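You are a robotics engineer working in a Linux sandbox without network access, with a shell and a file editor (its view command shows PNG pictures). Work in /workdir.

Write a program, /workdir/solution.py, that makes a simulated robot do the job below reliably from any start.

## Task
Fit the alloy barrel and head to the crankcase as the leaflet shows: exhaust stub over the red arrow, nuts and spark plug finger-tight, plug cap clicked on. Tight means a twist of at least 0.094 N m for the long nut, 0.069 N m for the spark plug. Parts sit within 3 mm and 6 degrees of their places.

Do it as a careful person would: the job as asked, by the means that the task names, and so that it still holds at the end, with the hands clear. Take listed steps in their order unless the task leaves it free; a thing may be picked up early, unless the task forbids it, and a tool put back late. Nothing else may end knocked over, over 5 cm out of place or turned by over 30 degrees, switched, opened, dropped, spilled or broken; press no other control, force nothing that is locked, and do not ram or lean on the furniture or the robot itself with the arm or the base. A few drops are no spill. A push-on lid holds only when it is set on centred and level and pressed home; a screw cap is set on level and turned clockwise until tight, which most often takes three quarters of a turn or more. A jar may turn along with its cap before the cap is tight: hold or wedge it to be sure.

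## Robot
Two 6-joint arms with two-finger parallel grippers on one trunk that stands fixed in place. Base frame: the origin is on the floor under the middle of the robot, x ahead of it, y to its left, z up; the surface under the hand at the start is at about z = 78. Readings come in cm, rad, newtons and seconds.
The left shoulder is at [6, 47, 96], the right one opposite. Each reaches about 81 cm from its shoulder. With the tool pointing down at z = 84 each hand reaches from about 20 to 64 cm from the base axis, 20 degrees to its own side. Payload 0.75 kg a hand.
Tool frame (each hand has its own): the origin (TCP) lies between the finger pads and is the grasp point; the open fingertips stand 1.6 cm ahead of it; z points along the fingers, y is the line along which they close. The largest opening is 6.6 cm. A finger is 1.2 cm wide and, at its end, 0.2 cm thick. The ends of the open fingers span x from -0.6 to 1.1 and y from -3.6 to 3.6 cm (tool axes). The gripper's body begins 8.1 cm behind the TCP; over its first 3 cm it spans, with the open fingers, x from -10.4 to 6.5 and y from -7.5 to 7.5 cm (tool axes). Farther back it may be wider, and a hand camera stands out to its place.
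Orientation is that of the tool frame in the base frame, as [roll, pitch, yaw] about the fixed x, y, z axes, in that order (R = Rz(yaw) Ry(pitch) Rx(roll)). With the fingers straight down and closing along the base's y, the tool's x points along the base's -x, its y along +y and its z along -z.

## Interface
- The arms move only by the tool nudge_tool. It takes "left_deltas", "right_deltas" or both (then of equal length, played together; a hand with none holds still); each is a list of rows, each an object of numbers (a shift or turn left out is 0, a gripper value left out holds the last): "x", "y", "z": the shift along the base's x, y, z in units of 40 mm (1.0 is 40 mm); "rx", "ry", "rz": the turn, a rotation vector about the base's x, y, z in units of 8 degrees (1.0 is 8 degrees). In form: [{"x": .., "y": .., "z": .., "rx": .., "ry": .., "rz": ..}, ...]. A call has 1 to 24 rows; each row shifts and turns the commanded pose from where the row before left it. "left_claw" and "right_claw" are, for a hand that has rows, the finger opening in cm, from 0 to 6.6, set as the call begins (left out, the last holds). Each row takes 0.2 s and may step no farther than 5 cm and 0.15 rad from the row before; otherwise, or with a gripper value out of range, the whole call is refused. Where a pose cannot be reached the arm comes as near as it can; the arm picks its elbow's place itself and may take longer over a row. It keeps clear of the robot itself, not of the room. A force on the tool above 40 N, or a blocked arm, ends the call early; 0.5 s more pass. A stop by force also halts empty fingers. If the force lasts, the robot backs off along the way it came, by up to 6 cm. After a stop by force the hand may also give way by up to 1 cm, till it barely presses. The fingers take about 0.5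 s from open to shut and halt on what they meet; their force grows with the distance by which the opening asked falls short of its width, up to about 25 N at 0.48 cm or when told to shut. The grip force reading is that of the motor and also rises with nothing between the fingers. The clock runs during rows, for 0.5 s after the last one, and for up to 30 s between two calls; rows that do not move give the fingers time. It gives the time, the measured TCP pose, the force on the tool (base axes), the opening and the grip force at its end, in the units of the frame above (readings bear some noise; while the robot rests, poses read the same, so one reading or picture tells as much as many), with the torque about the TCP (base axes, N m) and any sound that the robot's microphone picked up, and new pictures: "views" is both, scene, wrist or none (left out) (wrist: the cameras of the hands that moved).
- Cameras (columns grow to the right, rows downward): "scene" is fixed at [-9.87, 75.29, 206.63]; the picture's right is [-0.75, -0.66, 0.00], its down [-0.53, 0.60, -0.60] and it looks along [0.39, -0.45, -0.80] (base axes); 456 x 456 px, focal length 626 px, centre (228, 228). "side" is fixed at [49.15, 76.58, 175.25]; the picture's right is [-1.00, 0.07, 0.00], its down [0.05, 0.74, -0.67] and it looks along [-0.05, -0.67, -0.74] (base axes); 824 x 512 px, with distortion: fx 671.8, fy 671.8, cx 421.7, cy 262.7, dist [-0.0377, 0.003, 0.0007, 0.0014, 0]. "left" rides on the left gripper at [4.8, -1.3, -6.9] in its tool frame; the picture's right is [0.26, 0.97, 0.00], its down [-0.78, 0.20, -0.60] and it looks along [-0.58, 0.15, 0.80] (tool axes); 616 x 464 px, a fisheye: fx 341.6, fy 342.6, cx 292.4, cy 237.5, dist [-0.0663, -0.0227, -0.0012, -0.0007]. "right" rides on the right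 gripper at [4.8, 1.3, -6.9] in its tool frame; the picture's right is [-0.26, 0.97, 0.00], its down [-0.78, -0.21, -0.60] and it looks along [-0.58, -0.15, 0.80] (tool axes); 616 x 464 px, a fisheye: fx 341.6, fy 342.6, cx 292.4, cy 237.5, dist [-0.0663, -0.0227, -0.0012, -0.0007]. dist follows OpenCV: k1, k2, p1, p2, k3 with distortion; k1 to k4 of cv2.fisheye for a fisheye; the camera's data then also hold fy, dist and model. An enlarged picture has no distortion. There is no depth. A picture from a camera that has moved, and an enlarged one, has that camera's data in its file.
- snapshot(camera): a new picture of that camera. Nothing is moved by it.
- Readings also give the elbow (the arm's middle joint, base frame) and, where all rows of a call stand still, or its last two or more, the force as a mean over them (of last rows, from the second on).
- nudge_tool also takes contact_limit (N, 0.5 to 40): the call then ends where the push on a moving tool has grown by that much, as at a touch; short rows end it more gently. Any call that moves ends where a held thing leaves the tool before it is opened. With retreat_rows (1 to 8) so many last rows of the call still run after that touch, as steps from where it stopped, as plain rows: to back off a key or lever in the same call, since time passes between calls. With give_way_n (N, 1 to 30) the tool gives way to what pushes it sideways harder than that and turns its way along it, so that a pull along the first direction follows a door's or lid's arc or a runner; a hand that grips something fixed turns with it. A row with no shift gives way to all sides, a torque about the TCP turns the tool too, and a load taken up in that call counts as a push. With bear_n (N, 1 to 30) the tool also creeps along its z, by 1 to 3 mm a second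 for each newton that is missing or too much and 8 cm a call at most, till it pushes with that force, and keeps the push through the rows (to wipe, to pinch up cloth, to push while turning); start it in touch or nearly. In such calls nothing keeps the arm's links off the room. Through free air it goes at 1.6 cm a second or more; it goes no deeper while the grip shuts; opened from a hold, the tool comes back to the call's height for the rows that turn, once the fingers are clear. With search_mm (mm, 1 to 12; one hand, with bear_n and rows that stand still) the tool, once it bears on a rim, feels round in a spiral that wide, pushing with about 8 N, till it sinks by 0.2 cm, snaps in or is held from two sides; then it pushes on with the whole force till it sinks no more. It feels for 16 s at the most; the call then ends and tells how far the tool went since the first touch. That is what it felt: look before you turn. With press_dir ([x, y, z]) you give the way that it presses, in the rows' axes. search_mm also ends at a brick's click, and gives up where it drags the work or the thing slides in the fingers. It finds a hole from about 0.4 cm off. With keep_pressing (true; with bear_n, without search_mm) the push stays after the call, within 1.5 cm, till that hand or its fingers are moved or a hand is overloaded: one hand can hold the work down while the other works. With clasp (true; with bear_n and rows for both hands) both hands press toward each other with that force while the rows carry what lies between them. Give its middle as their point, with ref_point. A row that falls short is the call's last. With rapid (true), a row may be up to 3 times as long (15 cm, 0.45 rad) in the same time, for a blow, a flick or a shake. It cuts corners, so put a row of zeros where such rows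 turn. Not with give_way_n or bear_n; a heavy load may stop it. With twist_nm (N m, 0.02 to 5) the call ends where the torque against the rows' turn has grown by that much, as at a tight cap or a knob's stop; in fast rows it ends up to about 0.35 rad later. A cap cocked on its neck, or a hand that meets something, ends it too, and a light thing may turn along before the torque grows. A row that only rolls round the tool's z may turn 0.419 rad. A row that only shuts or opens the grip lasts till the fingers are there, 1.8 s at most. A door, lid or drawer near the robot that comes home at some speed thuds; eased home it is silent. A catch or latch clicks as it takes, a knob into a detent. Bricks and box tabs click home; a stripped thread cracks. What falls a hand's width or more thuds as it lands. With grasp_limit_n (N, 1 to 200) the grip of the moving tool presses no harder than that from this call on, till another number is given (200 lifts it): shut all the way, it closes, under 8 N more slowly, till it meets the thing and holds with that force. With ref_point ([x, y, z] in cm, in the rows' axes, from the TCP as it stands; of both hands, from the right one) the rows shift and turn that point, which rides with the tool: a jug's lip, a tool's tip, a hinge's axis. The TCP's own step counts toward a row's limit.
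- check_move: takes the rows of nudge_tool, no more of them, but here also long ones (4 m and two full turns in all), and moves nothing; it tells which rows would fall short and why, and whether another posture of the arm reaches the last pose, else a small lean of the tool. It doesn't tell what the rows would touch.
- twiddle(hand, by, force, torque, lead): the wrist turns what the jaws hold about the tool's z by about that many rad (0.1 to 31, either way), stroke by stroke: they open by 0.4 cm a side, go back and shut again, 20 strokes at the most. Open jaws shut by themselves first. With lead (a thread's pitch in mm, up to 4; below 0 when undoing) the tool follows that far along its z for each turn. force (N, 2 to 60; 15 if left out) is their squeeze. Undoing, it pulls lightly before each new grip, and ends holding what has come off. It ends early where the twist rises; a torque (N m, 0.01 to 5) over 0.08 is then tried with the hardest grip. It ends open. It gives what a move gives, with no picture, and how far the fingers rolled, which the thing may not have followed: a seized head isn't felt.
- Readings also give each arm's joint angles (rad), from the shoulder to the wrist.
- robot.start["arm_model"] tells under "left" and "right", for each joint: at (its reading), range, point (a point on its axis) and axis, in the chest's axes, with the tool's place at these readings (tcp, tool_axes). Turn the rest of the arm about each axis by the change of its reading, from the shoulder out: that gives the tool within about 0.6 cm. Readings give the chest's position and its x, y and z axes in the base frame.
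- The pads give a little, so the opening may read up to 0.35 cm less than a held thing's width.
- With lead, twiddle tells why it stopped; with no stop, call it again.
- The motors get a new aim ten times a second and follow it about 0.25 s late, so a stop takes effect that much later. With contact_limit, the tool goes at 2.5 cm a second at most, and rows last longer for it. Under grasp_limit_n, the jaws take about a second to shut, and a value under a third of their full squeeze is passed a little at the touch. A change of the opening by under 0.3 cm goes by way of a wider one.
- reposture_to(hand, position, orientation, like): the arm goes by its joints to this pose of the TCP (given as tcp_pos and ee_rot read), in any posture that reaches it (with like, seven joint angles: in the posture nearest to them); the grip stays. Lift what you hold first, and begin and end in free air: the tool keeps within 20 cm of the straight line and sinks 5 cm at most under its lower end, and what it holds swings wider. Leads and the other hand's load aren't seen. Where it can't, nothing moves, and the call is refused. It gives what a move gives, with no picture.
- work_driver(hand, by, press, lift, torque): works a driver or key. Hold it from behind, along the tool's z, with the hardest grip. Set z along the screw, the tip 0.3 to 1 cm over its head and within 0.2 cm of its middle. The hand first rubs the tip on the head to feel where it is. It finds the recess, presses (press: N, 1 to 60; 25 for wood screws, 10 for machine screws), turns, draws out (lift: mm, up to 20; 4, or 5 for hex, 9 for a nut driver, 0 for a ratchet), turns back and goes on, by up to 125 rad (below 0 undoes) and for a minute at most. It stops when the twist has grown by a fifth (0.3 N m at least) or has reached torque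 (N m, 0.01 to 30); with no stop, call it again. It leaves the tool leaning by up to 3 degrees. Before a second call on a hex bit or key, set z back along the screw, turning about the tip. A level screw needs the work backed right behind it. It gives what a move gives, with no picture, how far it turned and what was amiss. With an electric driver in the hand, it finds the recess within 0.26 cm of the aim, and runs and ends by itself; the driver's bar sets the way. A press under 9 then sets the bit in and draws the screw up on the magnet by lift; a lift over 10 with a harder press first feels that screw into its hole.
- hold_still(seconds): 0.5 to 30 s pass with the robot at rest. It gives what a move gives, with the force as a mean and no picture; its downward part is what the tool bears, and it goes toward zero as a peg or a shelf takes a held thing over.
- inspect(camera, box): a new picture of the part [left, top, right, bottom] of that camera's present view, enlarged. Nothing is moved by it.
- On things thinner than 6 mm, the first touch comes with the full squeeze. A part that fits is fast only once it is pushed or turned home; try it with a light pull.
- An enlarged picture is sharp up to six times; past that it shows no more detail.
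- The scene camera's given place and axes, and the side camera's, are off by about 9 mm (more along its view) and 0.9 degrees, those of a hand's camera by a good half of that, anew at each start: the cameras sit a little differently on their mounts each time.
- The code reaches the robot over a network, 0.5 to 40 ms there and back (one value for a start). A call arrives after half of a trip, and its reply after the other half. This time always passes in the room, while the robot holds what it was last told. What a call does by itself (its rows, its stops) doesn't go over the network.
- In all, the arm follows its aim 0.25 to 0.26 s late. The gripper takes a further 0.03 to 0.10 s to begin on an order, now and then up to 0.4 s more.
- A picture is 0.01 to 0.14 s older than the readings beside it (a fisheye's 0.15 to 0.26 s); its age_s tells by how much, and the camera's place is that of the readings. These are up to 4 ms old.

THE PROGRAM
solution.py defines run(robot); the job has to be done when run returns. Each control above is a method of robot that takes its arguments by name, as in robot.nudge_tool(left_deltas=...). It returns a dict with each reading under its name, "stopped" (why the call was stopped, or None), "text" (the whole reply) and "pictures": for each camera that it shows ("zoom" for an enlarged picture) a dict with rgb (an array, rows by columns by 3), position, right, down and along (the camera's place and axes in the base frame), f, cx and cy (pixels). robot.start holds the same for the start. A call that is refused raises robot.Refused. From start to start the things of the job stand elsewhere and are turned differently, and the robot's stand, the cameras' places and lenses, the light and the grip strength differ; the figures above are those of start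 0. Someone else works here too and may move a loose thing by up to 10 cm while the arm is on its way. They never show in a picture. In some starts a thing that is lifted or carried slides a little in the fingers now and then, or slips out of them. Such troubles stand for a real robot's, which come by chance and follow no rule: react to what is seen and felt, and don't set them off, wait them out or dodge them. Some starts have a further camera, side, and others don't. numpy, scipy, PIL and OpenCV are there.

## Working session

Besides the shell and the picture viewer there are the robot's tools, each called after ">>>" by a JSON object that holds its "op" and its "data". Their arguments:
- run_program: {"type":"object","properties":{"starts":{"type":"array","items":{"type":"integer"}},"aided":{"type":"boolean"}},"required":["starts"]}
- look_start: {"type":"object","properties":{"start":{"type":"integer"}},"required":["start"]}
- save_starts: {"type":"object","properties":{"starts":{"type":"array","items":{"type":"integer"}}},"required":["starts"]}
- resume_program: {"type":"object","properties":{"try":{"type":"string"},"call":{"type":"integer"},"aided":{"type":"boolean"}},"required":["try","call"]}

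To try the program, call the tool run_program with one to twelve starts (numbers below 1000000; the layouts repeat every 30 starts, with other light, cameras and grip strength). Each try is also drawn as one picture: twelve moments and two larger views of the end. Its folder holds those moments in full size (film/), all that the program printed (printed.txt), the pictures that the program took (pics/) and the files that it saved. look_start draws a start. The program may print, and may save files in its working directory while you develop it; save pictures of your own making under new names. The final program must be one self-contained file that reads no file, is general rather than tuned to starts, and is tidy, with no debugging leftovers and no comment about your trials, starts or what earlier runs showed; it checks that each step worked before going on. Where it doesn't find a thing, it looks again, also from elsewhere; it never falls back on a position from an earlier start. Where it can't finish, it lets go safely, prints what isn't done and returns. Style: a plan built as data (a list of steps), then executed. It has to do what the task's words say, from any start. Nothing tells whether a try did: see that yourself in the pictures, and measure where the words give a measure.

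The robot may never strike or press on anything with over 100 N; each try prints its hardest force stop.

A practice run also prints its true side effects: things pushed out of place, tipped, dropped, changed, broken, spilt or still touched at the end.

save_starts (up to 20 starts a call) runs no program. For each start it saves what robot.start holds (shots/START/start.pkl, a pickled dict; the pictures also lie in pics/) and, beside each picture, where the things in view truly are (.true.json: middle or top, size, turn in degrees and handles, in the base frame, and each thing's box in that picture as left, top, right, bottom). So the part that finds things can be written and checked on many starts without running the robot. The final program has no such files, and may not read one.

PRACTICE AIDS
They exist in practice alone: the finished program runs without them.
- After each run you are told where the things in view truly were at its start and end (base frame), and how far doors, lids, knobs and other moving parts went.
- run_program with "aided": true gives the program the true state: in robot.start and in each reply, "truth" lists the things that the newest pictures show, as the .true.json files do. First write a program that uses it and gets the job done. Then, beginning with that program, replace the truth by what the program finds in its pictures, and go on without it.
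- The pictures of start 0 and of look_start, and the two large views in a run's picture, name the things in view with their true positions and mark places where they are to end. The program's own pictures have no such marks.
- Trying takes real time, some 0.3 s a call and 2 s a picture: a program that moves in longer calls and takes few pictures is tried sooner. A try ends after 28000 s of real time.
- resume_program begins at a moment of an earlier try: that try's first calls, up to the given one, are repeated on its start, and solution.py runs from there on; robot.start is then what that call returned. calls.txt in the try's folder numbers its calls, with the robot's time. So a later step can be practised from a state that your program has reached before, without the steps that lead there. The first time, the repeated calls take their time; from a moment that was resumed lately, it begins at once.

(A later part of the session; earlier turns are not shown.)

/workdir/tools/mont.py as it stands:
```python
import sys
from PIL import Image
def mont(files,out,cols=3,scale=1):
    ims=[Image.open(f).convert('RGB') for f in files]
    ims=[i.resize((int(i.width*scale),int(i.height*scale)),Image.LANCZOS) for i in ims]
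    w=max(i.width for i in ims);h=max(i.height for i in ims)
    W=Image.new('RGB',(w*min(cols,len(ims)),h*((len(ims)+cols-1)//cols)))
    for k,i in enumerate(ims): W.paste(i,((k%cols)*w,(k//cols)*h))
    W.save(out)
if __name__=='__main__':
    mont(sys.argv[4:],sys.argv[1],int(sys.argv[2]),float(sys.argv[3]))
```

>>> {"op": "run_program", "data": {"starts": [393,400,403,404,405,407,409,411,412,414,416,418], "aided": true}}

```text
start 393: the program ran to its end; ended at 2038 s after 1568 calls; force stops 0; side effects: none; picture: runs/041_start393/film.png
truly, at the start (base frame, cm): crankcase middle [54.0, 4.0, 89.2], turned -90.0 degrees; base gasket middle [41.2, 21.5, 80.1], turned -84.0 degrees; alloy barrel middle [60.5, -18.3, 83.2], turned 141.0 degrees; copper head gasket middle [55.0, 21.0, 80.0], turned -98.0 degrees; cylinder head middle [39.3, -23.5, 80.7], turned -78.0 degrees; long nut middle [43.6, 30.5, 80.7], turned 32.0 degrees; long nut middle [56.2, -6.5, 80.7], turned -78.0 degrees; long nut middle [36.3, -5.9, 80.7], turned -154.0 degrees; long nut middle [33.6, 26.2, 79.5], turned 46.0 degrees; spark plug middle [40.5, 39.5, 81.2], turned 37.0 degrees; plug cap middle [54.5, 28.7, 81.7], turned 158.0 degrees; engine parts board middle [49.0, 4.0, 79.3], turned -90.0 degrees
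truly, at the end (base frame, cm): crankcase middle [43.5, -20.4, 89.2], turned -81.0 degrees; base gasket middle [43.5, -20.4, 90.1], turned 100.0 degrees; alloy barrel middle [42.8, -20.4, 92.9], turned -81.0 degrees; copper head gasket middle [43.5, -20.3, 97.0], turned 99.0 degrees; cylinder head middle [43.6, -20.4, 98.5], turned -81.0 degrees; long nut middle [41.2, -23.6, 99.7], turned 161.0 degrees; long nut middle [40.3, -18.1, 99.7], turned 45.0 degrees; long nut middle [46.7, -22.7, 99.7], turned 157.0 degrees; long nut middle [45.8, -17.1, 99.7], turned 141.0 degrees; spark plug middle [43.6, -20.4, 100.8], turned -124.0 degrees; plug cap middle [43.6, -20.4, 103.3], turned 60.0 degrees; vice jaw middle [32.0, -59.0, 85.0], slid to 0.0 (shut 0.0, open 8.0); vice screw bar middle [24.5, -59.0, 82.6], turned to 0.0 degrees (shut 0.0, open 200.0)
truly, parts that move: vice jaw slides from 0 (shut) to 80 (open) mm: 0 at the start, 0 to 0 on the way, 0 at the end; vice screw bar turns from 0 (shut) to 200 (open) degrees: 0 at the start, 0 to 0 on the way, 0 at the end; top spares chest drawer slides from 0 (shut) to 315 (open) mm: 0 at the start, 0 to 0 on the way, 0 at the end
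Setback in 'fit the base gasket': the right arm was stopped in row 3 (right hand): the held thing left the tool; the commanded pose is now the measured one
Setback in 'fit the base gasket': the base gasket is not where it was
Setback in 'fit the base gasket': the fingers missed the base gasket
Setback in 'fit the base gasket': the fingers missed the base gasket
Setback in 'fit the head gasket': the right arm was stopped in row 22 (right hand): the held thing left the tool; the commanded pose is now the measured one
DONE

start 400: the program ran to its end; ended at 1768 s after 1280 calls; force stops 0; side effects: none; picture: runs/041_start400/film.png
truly, at the start (base frame, cm): crankcase middle [54.0, -11.0, 89.2], turned -90.0 degrees; base gasket middle [41.2, 6.5, 80.1], turned -84.0 degrees; alloy barrel middle [60.4, -29.1, 83.2], turned -17.0 degrees; copper head gasket middle [55.0, 6.0, 80.0], turned -98.0 degrees; cylinder head middle [41.7, -39.4, 80.7], turned 175.0 degrees; long nut middle [32.9, -31.4, 79.5], turned 30.0 degrees; long nut middle [38.2, 23.3, 78.6], turned -33.0 degrees; long nut middle [63.5, -10.1, 79.5], turned 104.0 degrees; long nut middle [36.7, -5.4, 80.7], turned 108.0 degrees; spark plug middle [54.1, 20.0, 82.4], turned 2.0 degrees; plug cap middle [42.1, 20.4, 81.7], turned -9.0 degrees; engine parts board middle [49.0, -11.0, 79.3], turned -90.0 degrees
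truly, at the end (base frame, cm): crankcase middle [46.1, -28.0, 89.2], turned -47.0 degrees; base gasket middle [46.0, -28.0, 90.1], turned -137.0 degrees; alloy barrel middle [45.6, -28.4, 92.9], turned -46.0 degrees; copper head gasket middle [46.1, -27.9, 97.0], turned -47.0 degrees; cylinder head middle [46.2, -27.9, 98.5], turned 133.0 degrees; long nut middle [50.0, -28.1, 99.7], turned 174.0 degrees; long nut middle [45.9, -32.0, 99.7], turned -156.0 degrees; long nut middle [46.2, -24.0, 99.7], turned -171.0 degrees; long nut middle [42.1, -27.9, 99.7], turned 107.0 degrees; spark plug middle [54.1, 19.9, 82.4], turned 2.0 degrees; plug cap middle [42.1, 20.3, 81.7], turned -9.0 degrees; engine parts board middle [48.9, -11.1, 79.3], turned -90.0 degrees; rusty flat bar middle [86.8, -24.0, 78.5], turned -152.0 degrees; pale bristled brush middle [89.3, -27.4, 84.1], turned 54.0 degrees
truly, parts that move: vice jaw slides from 0 (shut) to 80 (open) mm: 0 at the start, 0 to 0 on the way, 0 at the end; vice screw bar turns from 0 (shut) to 200 (open) degrees: 0 at the start, 0 to 0 on the way, 0 at the end; parts scale tare button slides from 0 (shut) to 2 (open) mm: -0 at the start, -0 to -0 on the way, -0 at the end; top spares chest drawer slides from 0 (shut) to 315 (open) mm: 0 at the start, 0 to 0 on the way, 0 at the end
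Setback in 'learn the errors of the arms': the right arm was stopped in row 21 (right hand): the arm was blocked; the commanded pose is now the measured one
Setback in 'run a long nut down': the right arm cannot reach far enough
Setback in 'tighten a long nut': the long nut does not come tight
Setback in 'tighten a long nut': the long nut does not come tight
Setback in 'tighten a long nut': the long nut does not come tight
Setback in 'tighten a long nut': the long nut does not come tight
Setback in 'tighten a long nut': the right arm was stopped in row 14 (right hand): the held thing left the tool; the commanded pose is now the measured one
FAILED 15 tighten a long nut

start 403: the program ran to its end; ended at 1190 s after 905 calls; force stops 0; side effects: te head on the floor; picture: runs/041_start403/film.png
truly, at the start (base frame, cm): crankcase middle [54.0, 4.0, 89.2], turned -90.0 degrees; base gasket middle [41.2, 21.5, 80.1], turned -84.0 degrees; alloy barrel middle [59.2, -15.8, 83.2], turned 126.0 degrees; copper head gasket middle [55.0, 21.0, 80.0], turned -98.0 degrees; cylinder head middle [40.6, -25.4, 80.7], turned -15.0 degrees; long nut middle [50.3, 29.7, 80.7], turned 1.0 degrees; long nut middle [33.3, -11.9, 79.5], turned 59.0 degrees; long nut middle [38.4, 31.8, 80.7], turned -25.0 degrees; long nut middle [36.7, -2.2, 80.7], turned 20.0 degrees; spark plug middle [59.6, 29.0, 82.4], turned 71.0 degrees; plug cap middle [59.1, 32.9, 81.7], turned 144.0 degrees; parts scale tare button middle [59.9, 74.5, 79.9], slid to -0.0 (shut 0.0, open 0.2); engine parts board middle [49.0, 4.0, 79.3], turned -90.0 degrees
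truly, at the end (base frame, cm): crankcase middle [42.1, -19.4, 89.2], turned 15.0 degrees; base gasket middle [42.1, -19.4, 90.1], turned -164.0 degrees; alloy barrel middle [42.3, -20.0, 92.9], turned 17.0 degrees; copper head gasket middle [42.1, -19.4, 97.0], turned 105.0 degrees; cylinder head middle [-108.8, -168.1, 1.5], turned -146.0 degrees; long nut middle [50.3, 29.6, 80.7], turned 1.0 degrees; long nut middle [48.0, -34.0, 79.5], turned 45.0 degrees; long nut middle [38.4, 31.7, 80.7], turned -25.0 degrees; long nut middle [36.7, -2.3, 80.7], turned 20.0 degrees; spark plug middle [59.6, 28.9, 82.4], turned 71.0 degrees; plug cap middle [59.1, 32.8, 81.7], turned 144.0 degrees; engine leaflet middle [72.6, 31.0, 91.3], turned -90.0 degrees; vice jaw middle [31.9, -59.0, 85.0], slid to 0.0 (shut 0.0, open 8.0); engine parts board middle [49.0, 3.9, 79.3], turned -90.0 degrees; vice screw bar middle [24.5, -59.0, 82.6], turned to 0.0 degrees (shut 0.0, open 200.0)
truly, parts that move: parts scale tare button slides from 0 (shut) to 2 (open) mm: -0 at the start, -0 to -0 on the way, -0 at the end; vice jaw slides from 0 (shut) to 80 (open) mm: 0 at the start, 0 to 0 on the way, 0 at the end; vice screw bar turns from 0 (shut) to 200 (open) degrees: 0 at the start, 0 to 0 on the way, 0 at the end
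Setback in 'draw the crankcase within reach': the right arm was stopped in row 5 (right hand): the held thing left the tool; the commanded pose is now the measured one
Setback in 'draw the crankcase within reach': the right arm was stopped in row 4 (right hand): the held thing left the tool; the commanded pose is now the measured one
Setback in 'fit the head gasket': the right arm was stopped in row 7 (right hand): the held thing left the tool; the commanded pose is now the measured one
Setback in 'fit the head gasket': the fingers missed the copper head gasket
Setback in 'fit the head': the engine is not where it was
Setback in 'fit the head': the engine is not to be seen
Setback in 'fit the head': the engine is not to be seen
Setback in 'fit the head': the right arm was stopped in row 6 (right hand): the held thing left the tool; the commanded pose is now the measured one
Setback in 'fit the head': the cylinder head is nowhere to be seen
FAILED 6 fit the head

start 404: the program ran to its end; ended at 1897 s after 1436 calls; force stops 0; side effects: none; picture: runs/041_start404/film.png
truly, at the start (base frame, cm): crankcase middle [61.8, -6.4, 89.2], turned -130.0 degrees; base gasket middle [41.2, 16.5, 80.1], turned -84.0 degrees; alloy barrel middle [62.7, -26.3, 83.2], turned 144.0 degrees; copper head gasket middle [55.0, 16.0, 80.0], turned -98.0 degrees; cylinder head middle [44.2, -27.7, 80.7], turned -103.0 degrees; long nut middle [37.4, 24.7, 80.7], turned 147.0 degrees; long nut middle [32.7, -5.7, 79.5], turned -141.0 degrees; long nut middle [33.4, 17.6, 79.5], turned -30.0 degrees; long nut middle [55.1, 6.2, 80.7], turned -23.0 degrees; spark plug middle [42.9, 31.7, 81.2], turned 84.0 degrees; plug cap middle [40.1, -0.5, 81.7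], turned 16.0 degrees; engine parts board middle [49.0, -1.0, 79.3], turned -90.0 degrees
truly, at the end (base frame, cm): crankcase middle [43.8, -24.8, 89.2], turned -63.0 degrees; base gasket middle [43.8, -24.8, 90.1], turned 27.0 degrees; alloy barrel middle [43.1, -25.1, 92.9], turned -63.0 degrees; copper head gasket middle [43.7, -24.8, 97.0], turned -63.0 degrees; cylinder head middle [43.7, -24.8, 98.5], turned -64.0 degrees; long nut middle [42.5, -28.5, 99.7], turned -93.0 degrees; long nut middle [47.5, -26.0, 99.7], turned 134.0 degrees; long nut middle [40.0, -23.5, 99.7], turned 84.0 degrees; long nut middle [45.0, -21.0, 99.7], turned 85.0 degrees; spark plug middle [43.7, -24.8, 100.8], turned 175.0 degrees; plug cap middle [43.7, -24.8, 103.3], turned -128.0 degrees; vice jaw middle [31.9, -64.0, 85.0], slid to 0.0 (shut 0.0, open 8.0); vice screw bar middle [24.5, -64.0, 82.6], turned to 0.0 degrees (shut 0.0, open 200.0)
truly, parts that move: vice jaw slides from 0 (shut) to 80 (open) mm: 0 at the start, 0 to 0 on the way, 0 at the end; vice screw bar turns from 0 (shut) to 200 (open) degrees: 0 at the start, 0 to 0 on the way, 0 at the end; top spares chest drawer slides from 0 (shut) to 315 (open) mm: 0 at the start, 0 to 0 on the way, 0 at the end
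Setback in 'run a long nut down': the long nut is not on its seat
Setback in 'run a long nut down': the right arm was stopped in row 6 (right hand): the held thing left the tool; the commanded pose is now the measured one
DONE

start 405: the program ran to its end; ended at 1833 s after 1420 calls; force stops 0; side effects: none; picture: runs/041_start405/film.png
truly, at the start (base frame, cm): crankcase middle [57.1, -10.3, 89.2], turned -69.0 degrees; base gasket middle [46.2, 6.5, 80.1], turned -84.0 degrees; alloy barrel middle [61.8, -39.8, 83.2], turned -12.0 degrees; copper head gasket middle [60.0, 6.0, 80.0], turned -98.0 degrees; cylinder head middle [44.4, -40.4, 80.7], turned -20.0 degrees; long nut middle [42.7, 22.2, 79.5], turned 137.0 degrees; long nut middle [45.8, 15.2, 80.7], turned 79.0 degrees; long nut middle [60.6, -22.5, 80.7], turned -80.0 degrees; long nut middle [38.8, 2.8, 79.5], turned 89.0 degrees; spark plug middle [52.1, 23.0, 81.2], turned 50.0 degrees; plug cap middle [63.9, 23.6, 79.0], turned 4.0 degrees; engine parts board middle [54.0, -11.0, 79.3], turned -90.0 degrees
truly, at the end (base frame, cm): crankcase middle [49.0, -32.6, 89.2], turned -67.0 degrees; base gasket middle [49.0, -32.5, 90.1], turned -157.0 degrees; alloy barrel middle [48.8, -32.0, 92.9], turned -157.0 degrees; copper head gasket middle [49.1, -32.5, 97.0], turned -157.0 degrees; cylinder head middle [49.1, -32.6, 98.5], turned -67.0 degrees; long nut middle [47.6, -36.3, 99.7], turned -158.0 degrees; long nut middle [50.5, -29.0, 99.7], turned -98.0 degrees; long nut middle [52.7, -34.1, 99.7], turned -40.0 degrees; long nut middle [45.4, -31.2, 99.7], turned -124.0 degrees; spark plug middle [49.1, -32.6, 100.8], turned 155.0 degrees; plug cap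 middle [49.1, -32.6, 103.3], turned -114.0 degrees
truly, parts that move: vice jaw slides from 0 (shut) to 80 (open) mm: 0 at the start, 0 to 0 on the way, 0 at the end; vice screw bar turns from 0 (shut) to 200 (open) degrees: 0 at the start, 0 to 0 on the way, 0 at the end; top spares chest drawer slides from 0 (shut) to 315 (open) mm: 0 at the start, 0 to 0 on the way, 0 at the end; parts scale tare button slides from 0 (shut) to 2 (open) mm: -0 at the start, -0 to -0 on the way, -0 at the end
Setback in 'draw the crankcase within reach': the cylinder head is not where it was
DONE

start 407: the program ran to its end; ended at 1724 s after 1309 calls; force stops 0; side effects: none; picture: runs/041_start407/film.png
truly, at the start (base frame, cm): crankcase middle [49.0, -6.0, 89.2], turned -90.0 degrees; base gasket middle [36.2, 11.5, 80.1], turned -84.0 degrees; alloy barrel middle [52.9, -25.5, 83.2], turned 33.0 degrees; copper head gasket middle [50.0, 11.0, 80.0], turned -98.0 degrees; cylinder head middle [34.5, -33.4, 80.7], turned 37.0 degrees; long nut middle [43.6, 29.5, 78.7], turned -13.0 degrees; long nut middle [28.3, -20.1, 79.5], turned -124.0 degrees; long nut middle [47.8, 23.5, 80.7], turned -159.0 degrees; long nut middle [39.7, -2.8, 80.7], turned 79.0 degrees; spark plug middle [31.4, 20.7, 82.4], turned -43.0 degrees; plug cap middle [50.7, 30.2, 80.5], turned 52.0 degrees; engine parts board middle [44.0, -6.0, 79.3], turned -90.0 degrees
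truly, at the end (base frame, cm): crankcase middle [44.3, -22.3, 89.2], turned -47.0 degrees; base gasket middle [44.2, -22.2, 90.1], turned -137.0 degrees; alloy barrel middle [43.8, -22.7, 92.9], turned -47.0 degrees; copper head gasket middle [44.2, -22.3, 97.0], turned -47.0 degrees; cylinder head middle [44.3, -22.2, 98.5], turned 134.0 degrees; long nut middle [44.1, -26.2, 99.7], turned 72.0 degrees; long nut middle [48.2, -22.4, 99.7], turned 72.0 degrees; long nut middle [44.4, -18.3, 99.7], turned -17.0 degrees; long nut middle [40.3, -22.2, 99.7], turned -15.0 degrees; spark plug middle [44.3, -22.2, 100.8], turned 178.0 degrees; plug cap middle [44.3, -22.2, 103.3], turned -153.0 degrees
truly, parts that move: vice jaw slides from 0 (shut) to 80 (open) mm: 0 at the start, 0 to 0 on the way, 0 at the end; vice screw bar turns from 0 (shut) to 200 (open) degrees: 0 at the start, 0 to 0 on the way, 0 at the end; parts scale tare button slides from 0 (shut) to 2 (open) mm: -0 at the start, -0 to -0 on the way, -0 at the end; top spares chest drawer slides from 0 (shut) to 315 (open) mm: 0 at the start, 0 to 0 on the way, 0 at the end
DONE

start 409: the program ran to its end; ended at 1860 s after 1403 calls; force stops 0; side effects: none; picture: runs/041_start409/film.png
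truly, at the start (base frame, cm): crankcase middle [54.0, -1.0, 89.2], turned -90.0 degrees; base gasket middle [41.2, 16.5, 80.1], turned -84.0 degrees; alloy barrel middle [58.7, -29.7, 83.2], turned 85.0 degrees; copper head gasket middle [55.0, 16.0, 80.0], turned -98.0 degrees; cylinder head middle [37.8, -22.4, 80.7], turned 35.0 degrees; long nut middle [57.5, -10.9, 80.7], turned 132.0 degrees; long nut middle [34.7, -5.5, 79.5], turned 87.0 degrees; long nut middle [64.1, 0.6, 79.5], turned 125.0 degrees; long nut middle [33.8, 4.9, 78.7], turned 119.0 degrees; spark plug middle [50.7, 35.0, 81.2], turned -122.0 degrees; plug cap middle [35.8, 29.3, 81.7], turned -58.0 degrees; engine parts board middle [49.0, -1.0, 79.3], turned -90.0 degrees
truly, at the end (base frame, cm): crankcase middle [43.4, -22.3, 89.2], turned 7.0 degrees; base gasket middle [43.3, -22.3, 90.1], turned 97.0 degrees; alloy barrel middle [43.5, -22.9, 92.9], turned 8.0 degrees; copper head gasket middle [43.4, -22.2, 97.0], turned -173.0 degrees; cylinder head middle [43.4, -22.2, 98.5], turned 7.0 degrees; long nut middle [41.0, -25.4, 99.7], turned 102.0 degrees; long nut middle [45.8, -19.1, 99.7], turned 19.0 degrees; long nut middle [46.5, -24.7, 99.7], turned -41.0 degrees; long nut middle [40.3, -19.8, 99.7], turned 155.0 degrees; spark plug middle [43.4, -22.2, 100.8], turned 65.0 degrees; plug cap middle [43.4, -22.2, 103.3], turned -132.0 degrees; vice jaw middle [32.0, -64.0, 85.0], slid to 0.0 (shut 0.0, open 8.0); vice screw bar middle [24.5, -64.0, 82.6], turned to 0.0 degrees (shut 0.0, open 200.0)
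truly, parts that move: vice jaw slides from 0 (shut) to 80 (open) mm: 0 at the start, 0 to 0 on the way, 0 at the end; vice screw bar turns from 0 (shut) to 200 (open) degrees: 0 at the start, 0 to 0 on the way, 0 at the end; parts scale tare button slides from 0 (shut) to 2 (open) mm: -0 at the start, -0 to -0 on the way, -0 at the end; top spares chest drawer slides from 0 (shut) to 315 (open) mm: 0 at the start, 0 to 0 on the way, 0 at the end
Setback in 'fit the base gasket': the right arm was stopped in row 10 (right hand): the held thing left the tool; the commanded pose is now the measured one
Setback in 'fit the head gasket': the copper head gasket slipped out of the fingers
Setback in 'fit the head gasket': the right arm was stopped in row 2 (right hand): the held thing left the tool; the commanded pose is now the measured one
Setback in 'click the plug cap on': the left arm cannot reach far enough
DONE

start 411: the program ran to its end; ended at 830 s after 632 calls; force stops 0; side effects: none; picture: runs/041_start411/film.png
truly, at the start (base frame, cm): crankcase middle [54.0, 4.0, 89.2], turned -90.0 degrees; base gasket middle [41.2, 21.5, 80.1], turned -84.0 degrees; alloy barrel middle [61.2, -15.2, 83.2], turned -4.0 degrees; copper head gasket middle [55.0, 21.0, 80.0], turned -98.0 degrees; cylinder head middle [39.9, -24.2, 80.7], turned 96.0 degrees; long nut middle [34.7, 11.7, 79.5], turned -126.0 degrees; long nut middle [50.1, 32.2, 80.7], turned -65.0 degrees; long nut middle [41.3, -16.0, 80.7], turned -174.0 degrees; long nut middle [52.3, -21.3, 80.7], turned 146.0 degrees; spark plug middle [37.0, 35.4, 82.4], turned 69.0 degrees; plug cap middle [40.7, 39.3, 80.5], turned -107.0 degrees; engine parts board middle [49.0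, 4.0, 79.3], turned -90.0 degrees
truly, at the end (base frame, cm): crankcase middle [43.1, -17.9, 89.2], turned 7.0 degrees; base gasket middle [43.0, -17.9, 90.1], turned -84.0 degrees; alloy barrel middle [43.1, -18.6, 92.9], turned 7.0 degrees; copper head gasket middle [45.7, -1.8, 79.2], turned -43.0 degrees; cylinder head middle [52.9, -59.0, 79.5], turned 75.0 degrees; long nut middle [34.7, 11.7, 79.5], turned -126.0 degrees; long nut middle [50.1, 32.1, 80.7], turned -65.0 degrees; long nut middle [48.9, -33.9, 79.5], turned -179.0 degrees; long nut middle [54.9, -31.0, 79.5], turned 120.0 degrees; spark plug middle [37.0, 35.3, 82.4], turned 69.0 degrees; plug cap middle [40.7, 39.3, 80.5], turned -107.0 degrees; engine parts board middle [49.0, 3.9, 79.3], turned -90.0 degrees; rusty flat bar middle [86.8, -9.1, 78.5], turned -152.0 degrees
truly, parts that move: vice jaw slides from 0 (shut) to 80 (open) mm: 0 at the start, 0 to 0 on the way, 0 at the end; vice screw bar turns from 0 (shut) to 200 (open) degrees: 0 at the start, 0 to 0 on the way, 0 at the end
Setback in 'fit the head gasket': the fingers do not get down round the copper head gasket
Setback in 'fit the head gasket': the right arm was stopped in row 5 (right hand): the held thing left the tool; the commanded pose is now the measured one
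Setback in 'fit the head gasket': the copper head gasket is not where it was
Setback in 'fit the head gasket': the fingers missed the copper head gasket
Setback in 'fit the head gasket': the fingers missed the copper head gasket
FAILED 5 fit the head gasket

start 412: the program ran to its end; ended at 1754 s after 1318 calls; force stops 0; side effects: none; picture: runs/041_start412/film.png
truly, at the start (base frame, cm): crankcase middle [48.4, -15.5, 89.2], turned 91.0 degrees; base gasket middle [36.2, 6.5, 80.1], turned -84.0 degrees; alloy barrel middle [59.0, -34.9, 82.9], turned -44.0 degrees; copper head gasket middle [50.0, 6.0, 80.0], turned -98.0 degrees; cylinder head middle [36.1, -37.6, 80.7], turned 88.0 degrees; long nut middle [27.9, 4.0, 79.5], turned -38.0 degrees; long nut middle [59.2, -22.7, 79.5], turned 136.0 degrees; long nut middle [29.8, -6.3, 79.5], turned 2.0 degrees; long nut middle [48.1, -5.3, 80.7], turned 12.0 degrees; spark plug middle [52.6, 24.8, 81.2], turned 95.0 degrees; plug cap middle [45.3, 22.9, 80.5], turned 55.0 degrees; engine parts board middle [44.0, -11.0, 79.3], turned -90.0 degrees; vice jaw middle [27.0, -74.0, 85.0], slid to 0.0 (shut 0.0, open 8.0); rag middle [65.8, -65.2, 78.3], its own corners [[54.7, -55.2, 78.3], [55.6, -75.6, 78.3], [76.1, -74.8, 78.3], [75.3, -54.4, 78.4]], 100% lying open; engine leaflet middle [68.7, 12.6, 91.3], turned -89.0 degrees
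truly, at the end (base frame, cm): crankcase middle [44.4, -22.1, 89.2], turned 109.0 degrees; base gasket middle [44.4, -22.2, 90.1], turned -162.0 degrees; alloy barrel middle [45.1, -21.9, 92.9], turned 108.0 degrees; copper head gasket middle [44.3, -22.1, 97.0], turned 20.0 degrees; cylinder head middle [44.4, -22.2, 98.5], turned 109.0 degrees; long nut middle [47.9, -23.8, 99.7], turned -112.0 degrees; long nut middle [42.6, -25.6, 99.7], turned -101.0 degrees; long nut middle [40.8, -20.3, 99.7], turned -42.0 degrees; long nut middle [46.1, -18.5, 99.7], turned -120.0 degrees; spark plug middle [44.4, -22.2, 100.8], turned -88.0 degrees; plug cap middle [44.4, -22.2, 103.3], turned -144.0 degrees; engine parts board middle [44.0, -11.0, 79.3], turned -90.0 degrees
truly, parts that move: vice jaw slides from 0 (shut) to 80 (open) mm: 0 at the start, 0 to 0 on the way, 0 at the end; vice screw bar turns from 0 (shut) to 200 (open) degrees: 0 at the start, 0 to 0 on the way, 0 at the end; top spares chest drawer slides from 0 (shut) to 315 (open) mm: 0 at the start, 0 to 0 on the way, 0 at the end
Setback in 'fit the head gasket': the right arm was stopped in row 6 (right hand): the held thing left the tool; the commanded pose is now the measured one
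Setback in 'tighten a long nut': the right arm was stopped in row 18 (right hand): the held thing left the tool; the commanded pose is now the measured one
DONE

start 414: the program ran to its end; ended at 663 s after 511 calls; force stops 0; side effects: te head is still touched; picture: runs/041_start414/film.png
truly, at the start (base frame, cm): crankcase middle [59.5, -21.3, 88.9], turned -166.0 degrees; base gasket middle [36.2, 1.5, 80.1], turned -84.0 degrees; alloy barrel middle [57.5, -39.3, 83.2], turned 86.0 degrees; copper head gasket middle [50.0, 1.0, 80.0], turned -98.0 degrees; cylinder head middle [38.1, -34.3, 80.7], turned -158.0 degrees; long nut middle [43.9, 11.0, 80.7], turned 80.0 degrees; long nut middle [48.0, -41.6, 80.7], turned 164.0 degrees; long nut middle [32.2, -17.2, 80.7], turned -177.0 degrees; long nut middle [28.4, 6.8, 79.5], turned 34.0 degrees; spark plug middle [51.3, 19.6, 81.2], turned 129.0 degrees; plug cap middle [51.7, 10.9, 81.7], turned 168.0 degrees; engine parts board middle [44.0, -16.0, 79.3], turned -90.0 degrees; engine leaflet middle [68.6, 10.3, 91.3], turned -88.0 degrees
truly, at the end (base frame, cm): crankcase middle [47.1, -27.0, 89.1], turned 175.0 degrees; base gasket middle [47.2, -27.1, 90.0], turned 174.0 degrees; alloy barrel middle [47.2, -26.3, 92.8], turned 175.0 degrees; copper head gasket middle [47.4, -27.0, 96.9], turned -95.0 degrees; cylinder head middle [35.0, -26.5, 115.7], turned 64.0 degrees; long nut middle [42.3, 10.3, 80.7], turned 75.0 degrees; long nut middle [41.8, -42.5, 80.7], turned 159.0 degrees; long nut middle [28.1, -16.8, 80.7], turned 178.0 degrees; long nut middle [27.7, 6.9, 79.5], turned 41.0 degrees; spark plug middle [51.3, 19.6, 81.2], turned 129.0 degrees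; plug cap middle [50.1, 9.5, 81.7], turned 163.0 degrees; engine parts board middle [39.9, -16.6, 79.3], turned -95.0 degrees
truly, parts that move: parts scale tare button slides from 0 (shut) to 2 (open) mm: -0 at the start, -0 to -0 on the way, -0 at the end; vice jaw slides from 0 (shut) to 80 (open) mm: 0 at the start, 0 to 0 on the way, 0 at the end; vice screw bar turns from 0 (shut) to 200 (open) degrees: 0 at the start, 0 to 0 on the way, 0 at the end
Setback in 'draw the crankcase within reach': the right arm was stopped in row 7 (right hand): the held thing left the tool; the commanded pose is now the measured one
Setback in 'fit the head': the cylinder head is not where it was
Setback in 'fit the head': the engine is not where it was
Setback in 'fit the head': the engine is not to be seen
Setback in 'fit the head': the engine is not to be seen
Setback in 'fit the head': the engine is not to be seen
FAILED 6 fit the head

start 416: the program ran to its end; ended at 2974 s after 2258 calls; force stops 0; side effects: none; picture: runs/041_start416/film.png
truly, at the start (base frame, cm): crankcase middle [63.5, -3.3, 89.0], turned 35.0 degrees; base gasket middle [40.6, 20.1, 80.1], turned -83.0 degrees; alloy barrel middle [56.6, -25.9, 83.2], turned 100.0 degrees; copper head gasket middle [54.4, 19.7, 80.0], turned -97.0 degrees; cylinder head middle [38.2, -25.9, 80.7], turned 64.0 degrees; long nut middle [35.4, -4.0, 80.7], turned 115.0 degrees; long nut middle [32.3, 5.6, 79.5], turned -62.0 degrees; long nut middle [43.4, -14.1, 80.7], turned 85.0 degrees; long nut middle [37.6, -10.1, 80.7], turned -148.0 degrees; spark plug middle [56.8, 30.9, 82.4], turned -14.0 degrees; plug cap middle [40.3, 28.2, 81.7], turned 76.0 degrees; engine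 parts board middle [48.6, 2.7, 79.3], turned -89.0 degrees
truly, at the end (base frame, cm): crankcase middle [46.8, -21.7, 89.2], turned 66.0 degrees; base gasket middle [46.8, -21.6, 90.1], turned -23.0 degrees; alloy barrel middle [47.4, -21.9, 92.9], turned 65.0 degrees; copper head gasket middle [46.8, -21.7, 97.0], turned -114.0 degrees; cylinder head middle [46.7, -21.6, 98.5], turned 66.0 degrees; long nut middle [43.1, -23.1, 99.7], turned -148.0 degrees; long nut middle [42.8, -36.4, 79.5], turned -136.0 degrees; long nut middle [45.4, -18.0, 99.7], turned 35.0 degrees; long nut middle [48.2, -25.4, 99.7], turned -154.0 degrees; spark plug middle [56.8, 30.8, 82.4], turned -14.0 degrees; plug cap middle [40.2, 28.1, 81.7], turned 76.0 degrees; vice jaw middle [32.0, -59.0, 85.0], slid to 0.0 (shut 0.0, open 8.0); vice screw bar middle [24.5, -59.0, 82.6], turned to 0.0 degrees (shut 0.0, open 200.0); rag middle [70.8, -50.2, 78.3], its own corners [[59.7, -40.2, 78.3], [60.6, -60.6, 78.3], [81.1, -59.8, 78.3], [80.3, -39.4, 78.4]], 100% lying open; engine parts board middle [48.5, 2.5, 79.3], turned -90.0 degrees
truly, parts that move: vice jaw slides from 0 (shut) to 80 (open) mm: 0 at the start, 0 to 0 on the way, 0 at the end; vice screw bar turns from 0 (shut) to 200 (open) degrees: 0 at the start, 0 to 0 on the way, 0 at the end
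Setback in 'fit the head gasket': the fingers missed the copper head gasket
Setback in 'run a long nut down': the engine is not where it was
Setback in 'run a long nut down': the long nut will not sit well in the fingers
Setback in 'run a long nut down': the long nut will not sit well in the fingers
Setback in 'run a long nut down': the long nut will not sit well in the fingers
Setback in 'run a long nut down': the long nut will not sit well in the fingers
Setback in 'run a long nut down': the long nut will not sit well in the fingers
FAILED 10 run a long nut down

start 418: the program ran to its end; ended at 1267 s after 900 calls; force stops 3, the hardest at 40 N; side effects: none; picture: runs/041_start418/film.png
truly, at the start (base frame, cm): crankcase middle [54.0, -16.0, 89.2], turned -90.0 degrees; base gasket middle [41.2, 1.5, 80.1], turned -84.0 degrees; alloy barrel middle [57.8, -36.3, 83.2], turned -78.0 degrees; copper head gasket middle [55.0, 1.0, 80.0], turned -98.0 degrees; cylinder head middle [41.6, -43.3, 80.7], turned 86.0 degrees; long nut middle [33.4, 10.9, 79.5], turned 144.0 degrees; long nut middle [38.0, -11.3, 80.7], turned -128.0 degrees; long nut middle [41.7, -24.1, 80.7], turned 134.0 degrees; long nut middle [63.9, -23.2, 79.5], turned 102.0 degrees; spark plug middle [56.2, 16.0, 81.2], turned 163.0 degrees; plug cap middle [49.4, 20.3, 80.5], turned 16.0 degrees; engine parts board middle [49.0, -16.0, 79.3], turned -90.0 degrees
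truly, at the end (base frame, cm): crankcase middle [48.9, -29.9, 89.2], turned -55.0 degrees; base gasket middle [48.9, -29.9, 90.1], turned -145.0 degrees; alloy barrel middle [48.3, -30.3, 92.9], turned -55.0 degrees; copper head gasket middle [48.9, -29.9, 97.0], turned 35.0 degrees; cylinder head middle [48.8, -30.0, 98.5], turned 125.0 degrees; long nut middle [33.4, 10.9, 79.5], turned 144.0 degrees; long nut middle [45.0, -29.3, 99.8], turned 142.0 degrees; long nut middle [52.8, -30.6, 99.8], turned -143.0 degrees; long nut middle [49.0, -27.3, 100.3], turned -22.0 degrees; spark plug middle [56.2, 16.0, 81.2], turned 163.0 degrees; plug cap middle [49.4, 20.3, 80.5], turned 16.0 degrees; engine parts board middle [49.0, -16.1, 79.3], turned -90.0 degrees; engine leaflet middle [72.6, 11.0, 91.3], turned -90.0 degrees
truly, parts that move: vice jaw slides from 0 (shut) to 80 (open) mm: 0 at the start, 0 to 0 on the way, 0 at the end; vice screw bar turns from 0 (shut) to 200 (open) degrees: 0 at the start, 0 to 0 on the way, 0 at the end; parts scale tare button slides from 0 (shut) to 2 (open) mm: -0 at the start, -0 to -0 on the way, -0 at the end
Setback in 'fit the head gasket': the right arm was stopped in row 7 (right hand): the force on the tool passed its limit at 40 N (the readings are from after the stop); the commanded pose is now the measured one
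Setback in 'fit the head gasket': the right arm was stopped in row 21 (right hand): the force on the tool passed its limit at 40 N (the readings are from after the stop); the commanded pose is now the measured one
Setback in 'fit the head gasket': the right arm was stopped in row 1 (right hand): the force on the tool passed its limit at 40 N (the readings are from after the stop); the commanded pose is now the measured one
Setback in 'run a long nut down': the long nut is not on its thread
Setback in 'run a long nut down': the fingers missed the long nut
Setback in 'run a long nut down': the long nut has to be taken in another way
Setback in 'run a long nut down': the right arm cannot reach far enough
Setback in 'run a long nut down': the long nut is not where it was
FAILED 9 run a long nut down
```

```bash
cd /workdir
cat tools/seg.sh; grep -n 'barrel' runs/041_start405/log.txt | cut -c1-200
```

```text
# seg.sh run from to
awk -F'[][ ]' -v a=$2 -v b=$3 '$2>=a && $2<=b' /workdir/runs/$1/log.txt | grep -v "stops so far: [0-9]*, the hardest at [0-9]* N$" | sed -E 's/(copper head|base) gasket/\1/; s/ +/ /g; s/\[ /[/g; s/ \]/]/g; s/ z\[[0-9., ]*\]//' | cut -c1-${W:-170}
31:[112 187s]   sweep r [ 48.77 -47.93  79.2 ] ['alloy barrel', 'cylinder head', 'long nut', 'long nut', 'long nut', 'long nut', 'spark plug', 'plug cap']
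32:[113 187s]    examine r alloy barrel m0.82 n362 True [ 61.48 -38.77  83.32] y77.9 t0.4 | true [61.8, -39.8, 83.2] y-12.0 t0 z[79.2, 87.2]
59:[162 244s]  PICK right alloy barrel [ 61.48 -38.77  83.2 ] y77.9 t0.0 lean 10 use 2 cost 0.1
60:[167 252s]    refit r alloy barrel m0.82 n215  d [0.04 0.04 0.18] [-0.1  0.3 -0.1] [ 61.52 -38.73  83.38] y77.9 t0.3 | true [61.8, -39.8, 83.2] y-12.0 t0 z[79.2, 87.2] 
64:[182 267s]    grip r alloy barrel m0.86 n204  d [-0.08 -0.14 -0.37] [1.3 0.5 0.3] [ 62.19 -38.49  90.3 ] y76.0 t1.8 | true [62.5, -39.5, 90.1] y-14.0 t2 z[85.9, 94.3] w3.73
65:[185 273s]    grip r alloy barrel m0.84 n195  d [0.03 0.02 0.02] [0.3 0.2 0.2] [ 41.41 -59.48  84.99] y-14.7 t2.5 | true [41.0, -59.7, 84.7] y-105.0 t2 z[80.4, 89.0] w3.73
68:[190 280s]  RELEASE alloy barrel [ 41.63 -59.85  82.26] y-14.9 t0.5 w 3.73 F [-1.8  1.3  2.1]
69:[194 283s]    refit r alloy barrel m0.88 n213  d [-0.02 -0.03  0.28] [-0.2  0.6  0.1] [ 41.56 -59.84  82.27] y-14.9 t0.6 | true [41.2, -60.0, 82.0] y-105.0 t0 z[78.0, 86.0] 
136:[420 558s] STEP 4 fit the barrel cpu 44
137:[420 558s]  PICK right alloy barrel [ 41.56 -59.84  82.  ] y-14.9 t0.0 lean 0 use 2 cost 0.0
138:[425 567s]    refit r alloy barrel m0.79 n266  d [0.02 0.02 0.16] [ 0.4 -0.1  0. ] [ 41.57 -59.82  82.16] y-14.9 t0.4 | true [41.2, -60.0, 82.0] y-105.0 t0 z[78.0, 86.0] 
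142:[447 589s]    grip r alloy barrel m0.74 n202  d [ 0.05  0.14 -0.23] [-0.1  0.3  0.2] [ 41.9  -59.59  97.67] y-14.7 t1.2 | true [41.6, -59.9, 97.4] y-105.0 t1 z[93.3, 101.6] w3.67
143:[447 589s]  INSERT alloy barrel
144:[450 595s]    grip r alloy barrel m0.77 n254  d [-0.    0.12  0.14] [0.1 0.6 0.6] [ 49.45 -32.13 104.32] y-66.1 t2.9 | true [49.6, -32.0, 104.2] y-156.0 t4 z[99.6, 108.7] w3.67
149:[462 607s]    grip r alloy barrel m0.72 n234  d [ 0.05 -0.04 -0.13] [1.9 0.1 0. ] [ 48.58 -31.79 104.98] y-65.8 t0.8 | true [48.7, -31.6, 104.8] y-156.0 t0 z[100.8, 108.9] w3.64
155:[482 629s]  RELEASE alloy barrel [ 48.84 -32.06  93.09] y-65.7 t0.3 w 3.66 F [4.1 2.  3.1]
156:[486 632s]    refit r alloy barrel m0.81 n271  d [ 0.02  0.02 -0.02] [-0.1  0.1 -0.1] [ 48.85 -32.04  92.99] y-65.7 t0.2 | true [49.0, -31.8, 92.9] y-156.0 t0 z[88.9, 96.9] 
```

```bash
cd /workdir && python3 tools/mont.py /tmp/m.png 3 0.7 runs/041_start405/o_0{113,167,194,425,450,486}.jpg; cat src/h_recognise.py; grep -n -A22 'def barrel_shape' src/d_shapes.py
```

```text
# ---------------------------------------------------------------- recognising things in a picture

PLAIN_WOOD = np.array([0.1, 0.22, 4.9])
COLOURS = {             # ranges of red over green, green over blue and brightness, against the wood's
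    "wood": ((-0.06, 0.06), (-0.09, 0.09), (-0.7, 0.5)),
    "brass": ((-0.08, 0.16), (0.12, 1.2), (-1.3, 1)),
    "copper": ((0.1, 0.45), (-0.04, 0.35), (-1, 1)),
    "red": ((0.42, 2), (-0.4, 0.1), (-2.5, 1)),
    "green": ((-1, -0.3), (-0.1, 0.25), (-1, 1)),
    "blue": ((-0.8, -0.25), (-0.75, -0.36), (-1.5, 1)),
    "metal": ((-0.24, -0.06), (-0.38, -0.13), (-1.2, 1)),
}


def tints(view):
    """For each pixel, the logarithms of red over green, green over blue, and green."""
    red, green, blue = np.log(cv2.GaussianBlur(view.rgb.astype(np.float32), (0, 0), 1.2) + 8).T
    return np.array([red - green, green - blue, green]).T


def wood_tint(view):
    """The tint that a camera gives to the board."""
    seen, tint = tints(view)[::3, ::3].reshape(-1, 3), PLAIN_WOOD
    for width in (0.11, 0.08, 0.05):
        near = (norm((seen - tint) * [1, 1, 0.12], axis=1) < width) & (seen[:, :2].sum(axis=1) > 0.14)
        if near.sum() > 300:
            tint = np.median(seen[near], axis=0)
    return tint


def coloured(view, wood, colour):
    low, high = np.transpose(COLOURS[colour]) + wood
    return cv2.inRange(tints(view), low, high) > 0


def covered(view, solids):
    """The pixels on which these convex solids (lists of corners) lie."""
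    mask, back = np.zeros(view.rgb.shape[:2], np.uint8), inv(view.pose)
    for corners in solids:
        pairs = (corners[:, None] + corners).reshape(-1, 3) / 2
        ahead = pairs[apply(back, pairs)[:, 2] > 1]
        if len(ahead) > 2:
            cv2.fillConvexPoly(mask, cv2.convexHull(view.project(ahead).astype(np.int32)), 1)
    return mask > 0


def level_grid(low, high, step, z):
    x, y = np.meshgrid(np.arange(low[0], high[0], step), np.arange(low[1], high[1], step), indexing="ij")
    return np.dstack([x, y, np.full_like(x, z)])


def from_above(view, mask, grid):
    """A mask of the picture, laid on a level grid of points."""
    return cv2.remap(mask.astype(np.float32), view.project(grid).astype(np.float32), None, cv2.INTER_LINEAR)


def find_board(views, woods):
    """The board's pose: the rectangle of its size that holds most wood, then fitted by its edges."""
    grid = level_grid((10, -80), (90, 80), 0.5, BOARD_TOP)
    wood = np.max([from_above(view, coloured(view, tint, "wood"), grid)
                   for view, tint in zip(views, woods)], axis=0)
    fits = []
    for yaw in np.arange(-8, 9, 2) * DEG:
        corners = apply(flat(40, 75, 0, yaw), at_height(rectangle(*2 * BOARD_HALF), 0))
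        stencil = cv2.fillConvexPoly(np.zeros((81, 151), np.float32), corners[:, 1::-1].round().astype(int), 1)
        filled = cv2.filter2D(wood, -1, stencil / stencil.sum(), borderType=cv2.BORDER_CONSTANT)
        best = grid[filled > filled.max() - 0.003].mean(axis=0)
        fits.append((filled.max(), flat(*best, yaw)))
    filled, pose = max(fits, key=lambda fit: fit[0])
    for reach in (1.6, 0.5):
        pose = fit_shape(views, WORKPLACE.shape, pose, doubt(pose, 1, 0.01, 2, 0.005), reach).pose
    return pose if filled > 0.4 else None


def blobs(view, mask, kind, level):
    """Points, at the height of a thing that rests on a level, where a mask has a patch of its size."""
    step, width = (0.2, 0.5) if kind.radius < 2 else (0.5, 0.45 * kind.radius)
    height = level + (1.0 if kind is CRANKCASE else 0.6 * kind.height)
    middle = view.on_level(view.size / 2, height)[0]
    grid = level_grid(middle - 36, middle + 36, step, height)
    share = cv2.GaussianBlur(from_above(view, mask, grid), (0, 0), width / step)
    span = int(1.5 * min(kind.size, 6) / step) | 1
    peaks = (share > 0.2) & (share == cv2.dilate(share, np.ones((span, span))))
    points = []
    for point in grid[peaks][np.argsort(-share[peaks])]:
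        if all(norm(point - other) > 0.8 * kind.size for other in points):
            points.append(point)
    return points


def resting_doubt(kind, pose, slop, settled=True):
    """How well a pose is known when a thing lies flat, or may lean on something."""
    return doubt(pose, 0.5 + slop, (0.5 if settled else 8) + 1.2 * slop, 15 if kind.period or tilt_of(pose) > 0.3 else 0.1,
                 (0.03 if settled else 0.4) + 0.5 * slop, kind.middle)


def merit(fit):
    return fit.share - 3 / (fit.count + 10)


def worth(fit):
    """A fit's merit, and a reward for explaining many edges; for choosing among fits to one picture."""
    return merit(fit) + 0.3 * math.log(fit.count + 1)


def guesses(kind, leaning):
    """Poses, about its foot point, in which a thing might rest flat or lean on something."""
    small = kind.radius < 2
    rests = kind.rests
    if leaning and small:
        rests = [shift(0, 0, kind.middle[2] * abs(math.cos(tilt)) + 0.6 * math.sin(tilt)) @ turn(EX * tilt)
                 @ shift(-kind.middle) for tilt in np.array([25, 50, 72, 108]) * DEG]
    elif leaning:
        rests = [turn([*axis, 0]) for tilt in (7, 20) for axis in ring(tilt * DEG, 8 if tilt > 10 else 4)]
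    for rest in rests:
        period = kind.period if tilt_of(rest) < 0.01 or not small else 2 * np.pi
        for yaw in np.arange(0, period or 0.1, (15 if small or leaning else 10) * DEG):
            yield turn(EZ * yaw) @ rest


def gaps_to(screens, points):
    """How far each point lies outside some placed shapes."""
    return np.min([np.full(len(points), np.inf)]
                  + [shape.gap(apply(inv(pose), points)) for shape, pose in screens], axis=0)


def landed(kind, pose, ray, screens):
    """The pose, moved along a ray to where the thing just touches what bears it."""
    depths = np.arange(-3, 2, 0.1)
    points = (apply(pose, kind.skin) + depths[:, None, None] * ray).reshape(-1, 3)
    free = gaps_to(screens, points).reshape(len(depths), -1).min(axis=1) > 0.32
    return shift(ray * min(depths[:-1][free[:-1] & ~free[1:]], key=abs, default=0)) @ pose


def polish(view, kind, pose, prior, widths, screens, leaning):
    """Fits a thing within ever narrower bands. A small one that leans is kept in touch with what
    bears it, since a picture tells little of its distance."""
    fit = Fit(pose)
    for width in widths:
        hold = np.zeros(6)
        if leaning and kind.radius < 2:
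            ray = unit(apply(fit.pose, kind.middle) - view.pose[:3, 3])
            pose = fit.pose = landed(kind, fit.pose, ray, screens)
            hold = 100 * np.r_[ray @ pose[:3, :3], np.cross(kind.middle, ray @ pose[:3, :3])]
        fit = fit_shape([view], kind.shape, fit.pose, prior + np.outer(hold, hold), width, screens, pose)
    return fit


def recognise(view, kind, point, levels, slop, screens, leaning=False):
    """The best fit of a kind of thing near the line of sight to a point; slop (cm) is how far off
    the camera's pose may put it."""
    pixel, tried = view.project(point), []
    for level, guess in itertools.product(levels, guesses(kind, leaning)):
        anchor = apply(guess, EZ * PLATE_TOP if kind is CRANKCASE else kind.middle)
        pose = shift(view.on_level(pixel, level + anchor[2])[0] - anchor) @ guess
        tried.append(slide_onto(view, kind.shape, pose, 0.6 * kind.size, 0.05 + 0.035 * kind.size,
                                True, screens))
    widths = 0.2 + 0.06 * kind.size, 0.1 + 0.02 * kind.size
    fits = [polish(view, kind, pose, resting_doubt(kind, pose, slop, not leaning), widths, screens, leaning)
            for pose, _ in sorted(tried, key=lambda entry: -entry[1])[:4 + 2 * len(levels)]]
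    return max(fits, key=lambda fit: worth(fit) + 0.5 * np.clip(
        gaps_to(screens, apply(fit.pose, kind.skin)).min() + 0.15 + slop, -0.4, 0))


def refit(view, kind, poses, prior, reach, screens, level=True, leaning=False):
    """The best fit from some likely poses, each as it is and slid by up to reach cm onto edges."""
    fits, widths = [], (0.15 + 0.015 * kind.size * min(reach, 2), 0.1)
    for pose in poses:
        slid, _ = slide_onto(view, kind.shape, pose, reach, 0.04 + 0.01 * kind.size + 0.03 * reach, level, screens)
        for start in [slid] + [pose] * int(apart(pose, slid)[0] > 0.1):
            fits.append(polish(view, kind, start, prior, widths, screens, leaning))
        best = max(fits, key=lambda fit: worth(fit) - 0.3 * apart(fit.pose, poses[0])[1])
        if merit(best) > 0.85 and apart(best.pose, pose)[1] < 0.08:
            break
    return best
109:def barrel_shape():
110-    shape = plate(4.67, 1.55, 7.67, 8.0, bore=2.06)
111-    for z in 2.87 + 0.718 * np.arange(7):
112-        shape.add(Shape(0.6).loop(rectangle(4.68, 4.68, 1.55), z + 0.08), np.eye(4))
113-        shape.prism(rectangle(4.68, 4.68, 1.55, steps=3), z - 0.08, z + 0.08)
114-    flange = rectangle(3.95, 3.95, 1.1, steps=3)
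115-    shape.loop(flange, 1.38).prism(flange, 1.38, 2.02).prism(ring(3.3, 8), 2, 7.7)
116-    stub = Shape(0.15).cone(1.34, 5.0, 1.34, 6.89).circle(1.34, 6.89).prism(ring(1.34, 10), 3, 5)
117-    return shape.prism(ring(2.4, 12), 0, 1.4).add(stub, frame([0, 0, 4.14], -EY, EX))
118-
119-
120-def head_shape():
121-    shape = plate(4.695, 1.6, 0, 1.147).loop(rectangle(4.695, 4.695, 1.6), 0)
122-    shape.cone(1.066, 1.147, 1.066, 1.784).circle(1.066, 1.784).circle(0.53, 1.784)
123-    fins = [(x, side * 3.145, 1.425) for x in (-1.295, 0, 1.295) for side in (1, -1)]
124-    fins += [(side * x, 0, half) for x, half in ((2.8, 1.49), (4.347, 3.285)) for side in (1, -1)]
125-    for x, y, half in fins:
126-        outline = rectangle(0.116, half, centre=(x, y))
127-        shape.loop(outline, 2.94).prism(outline, 1.147, 2.94)
128-    return shape
129-
130-
131-def nut_shape():
```

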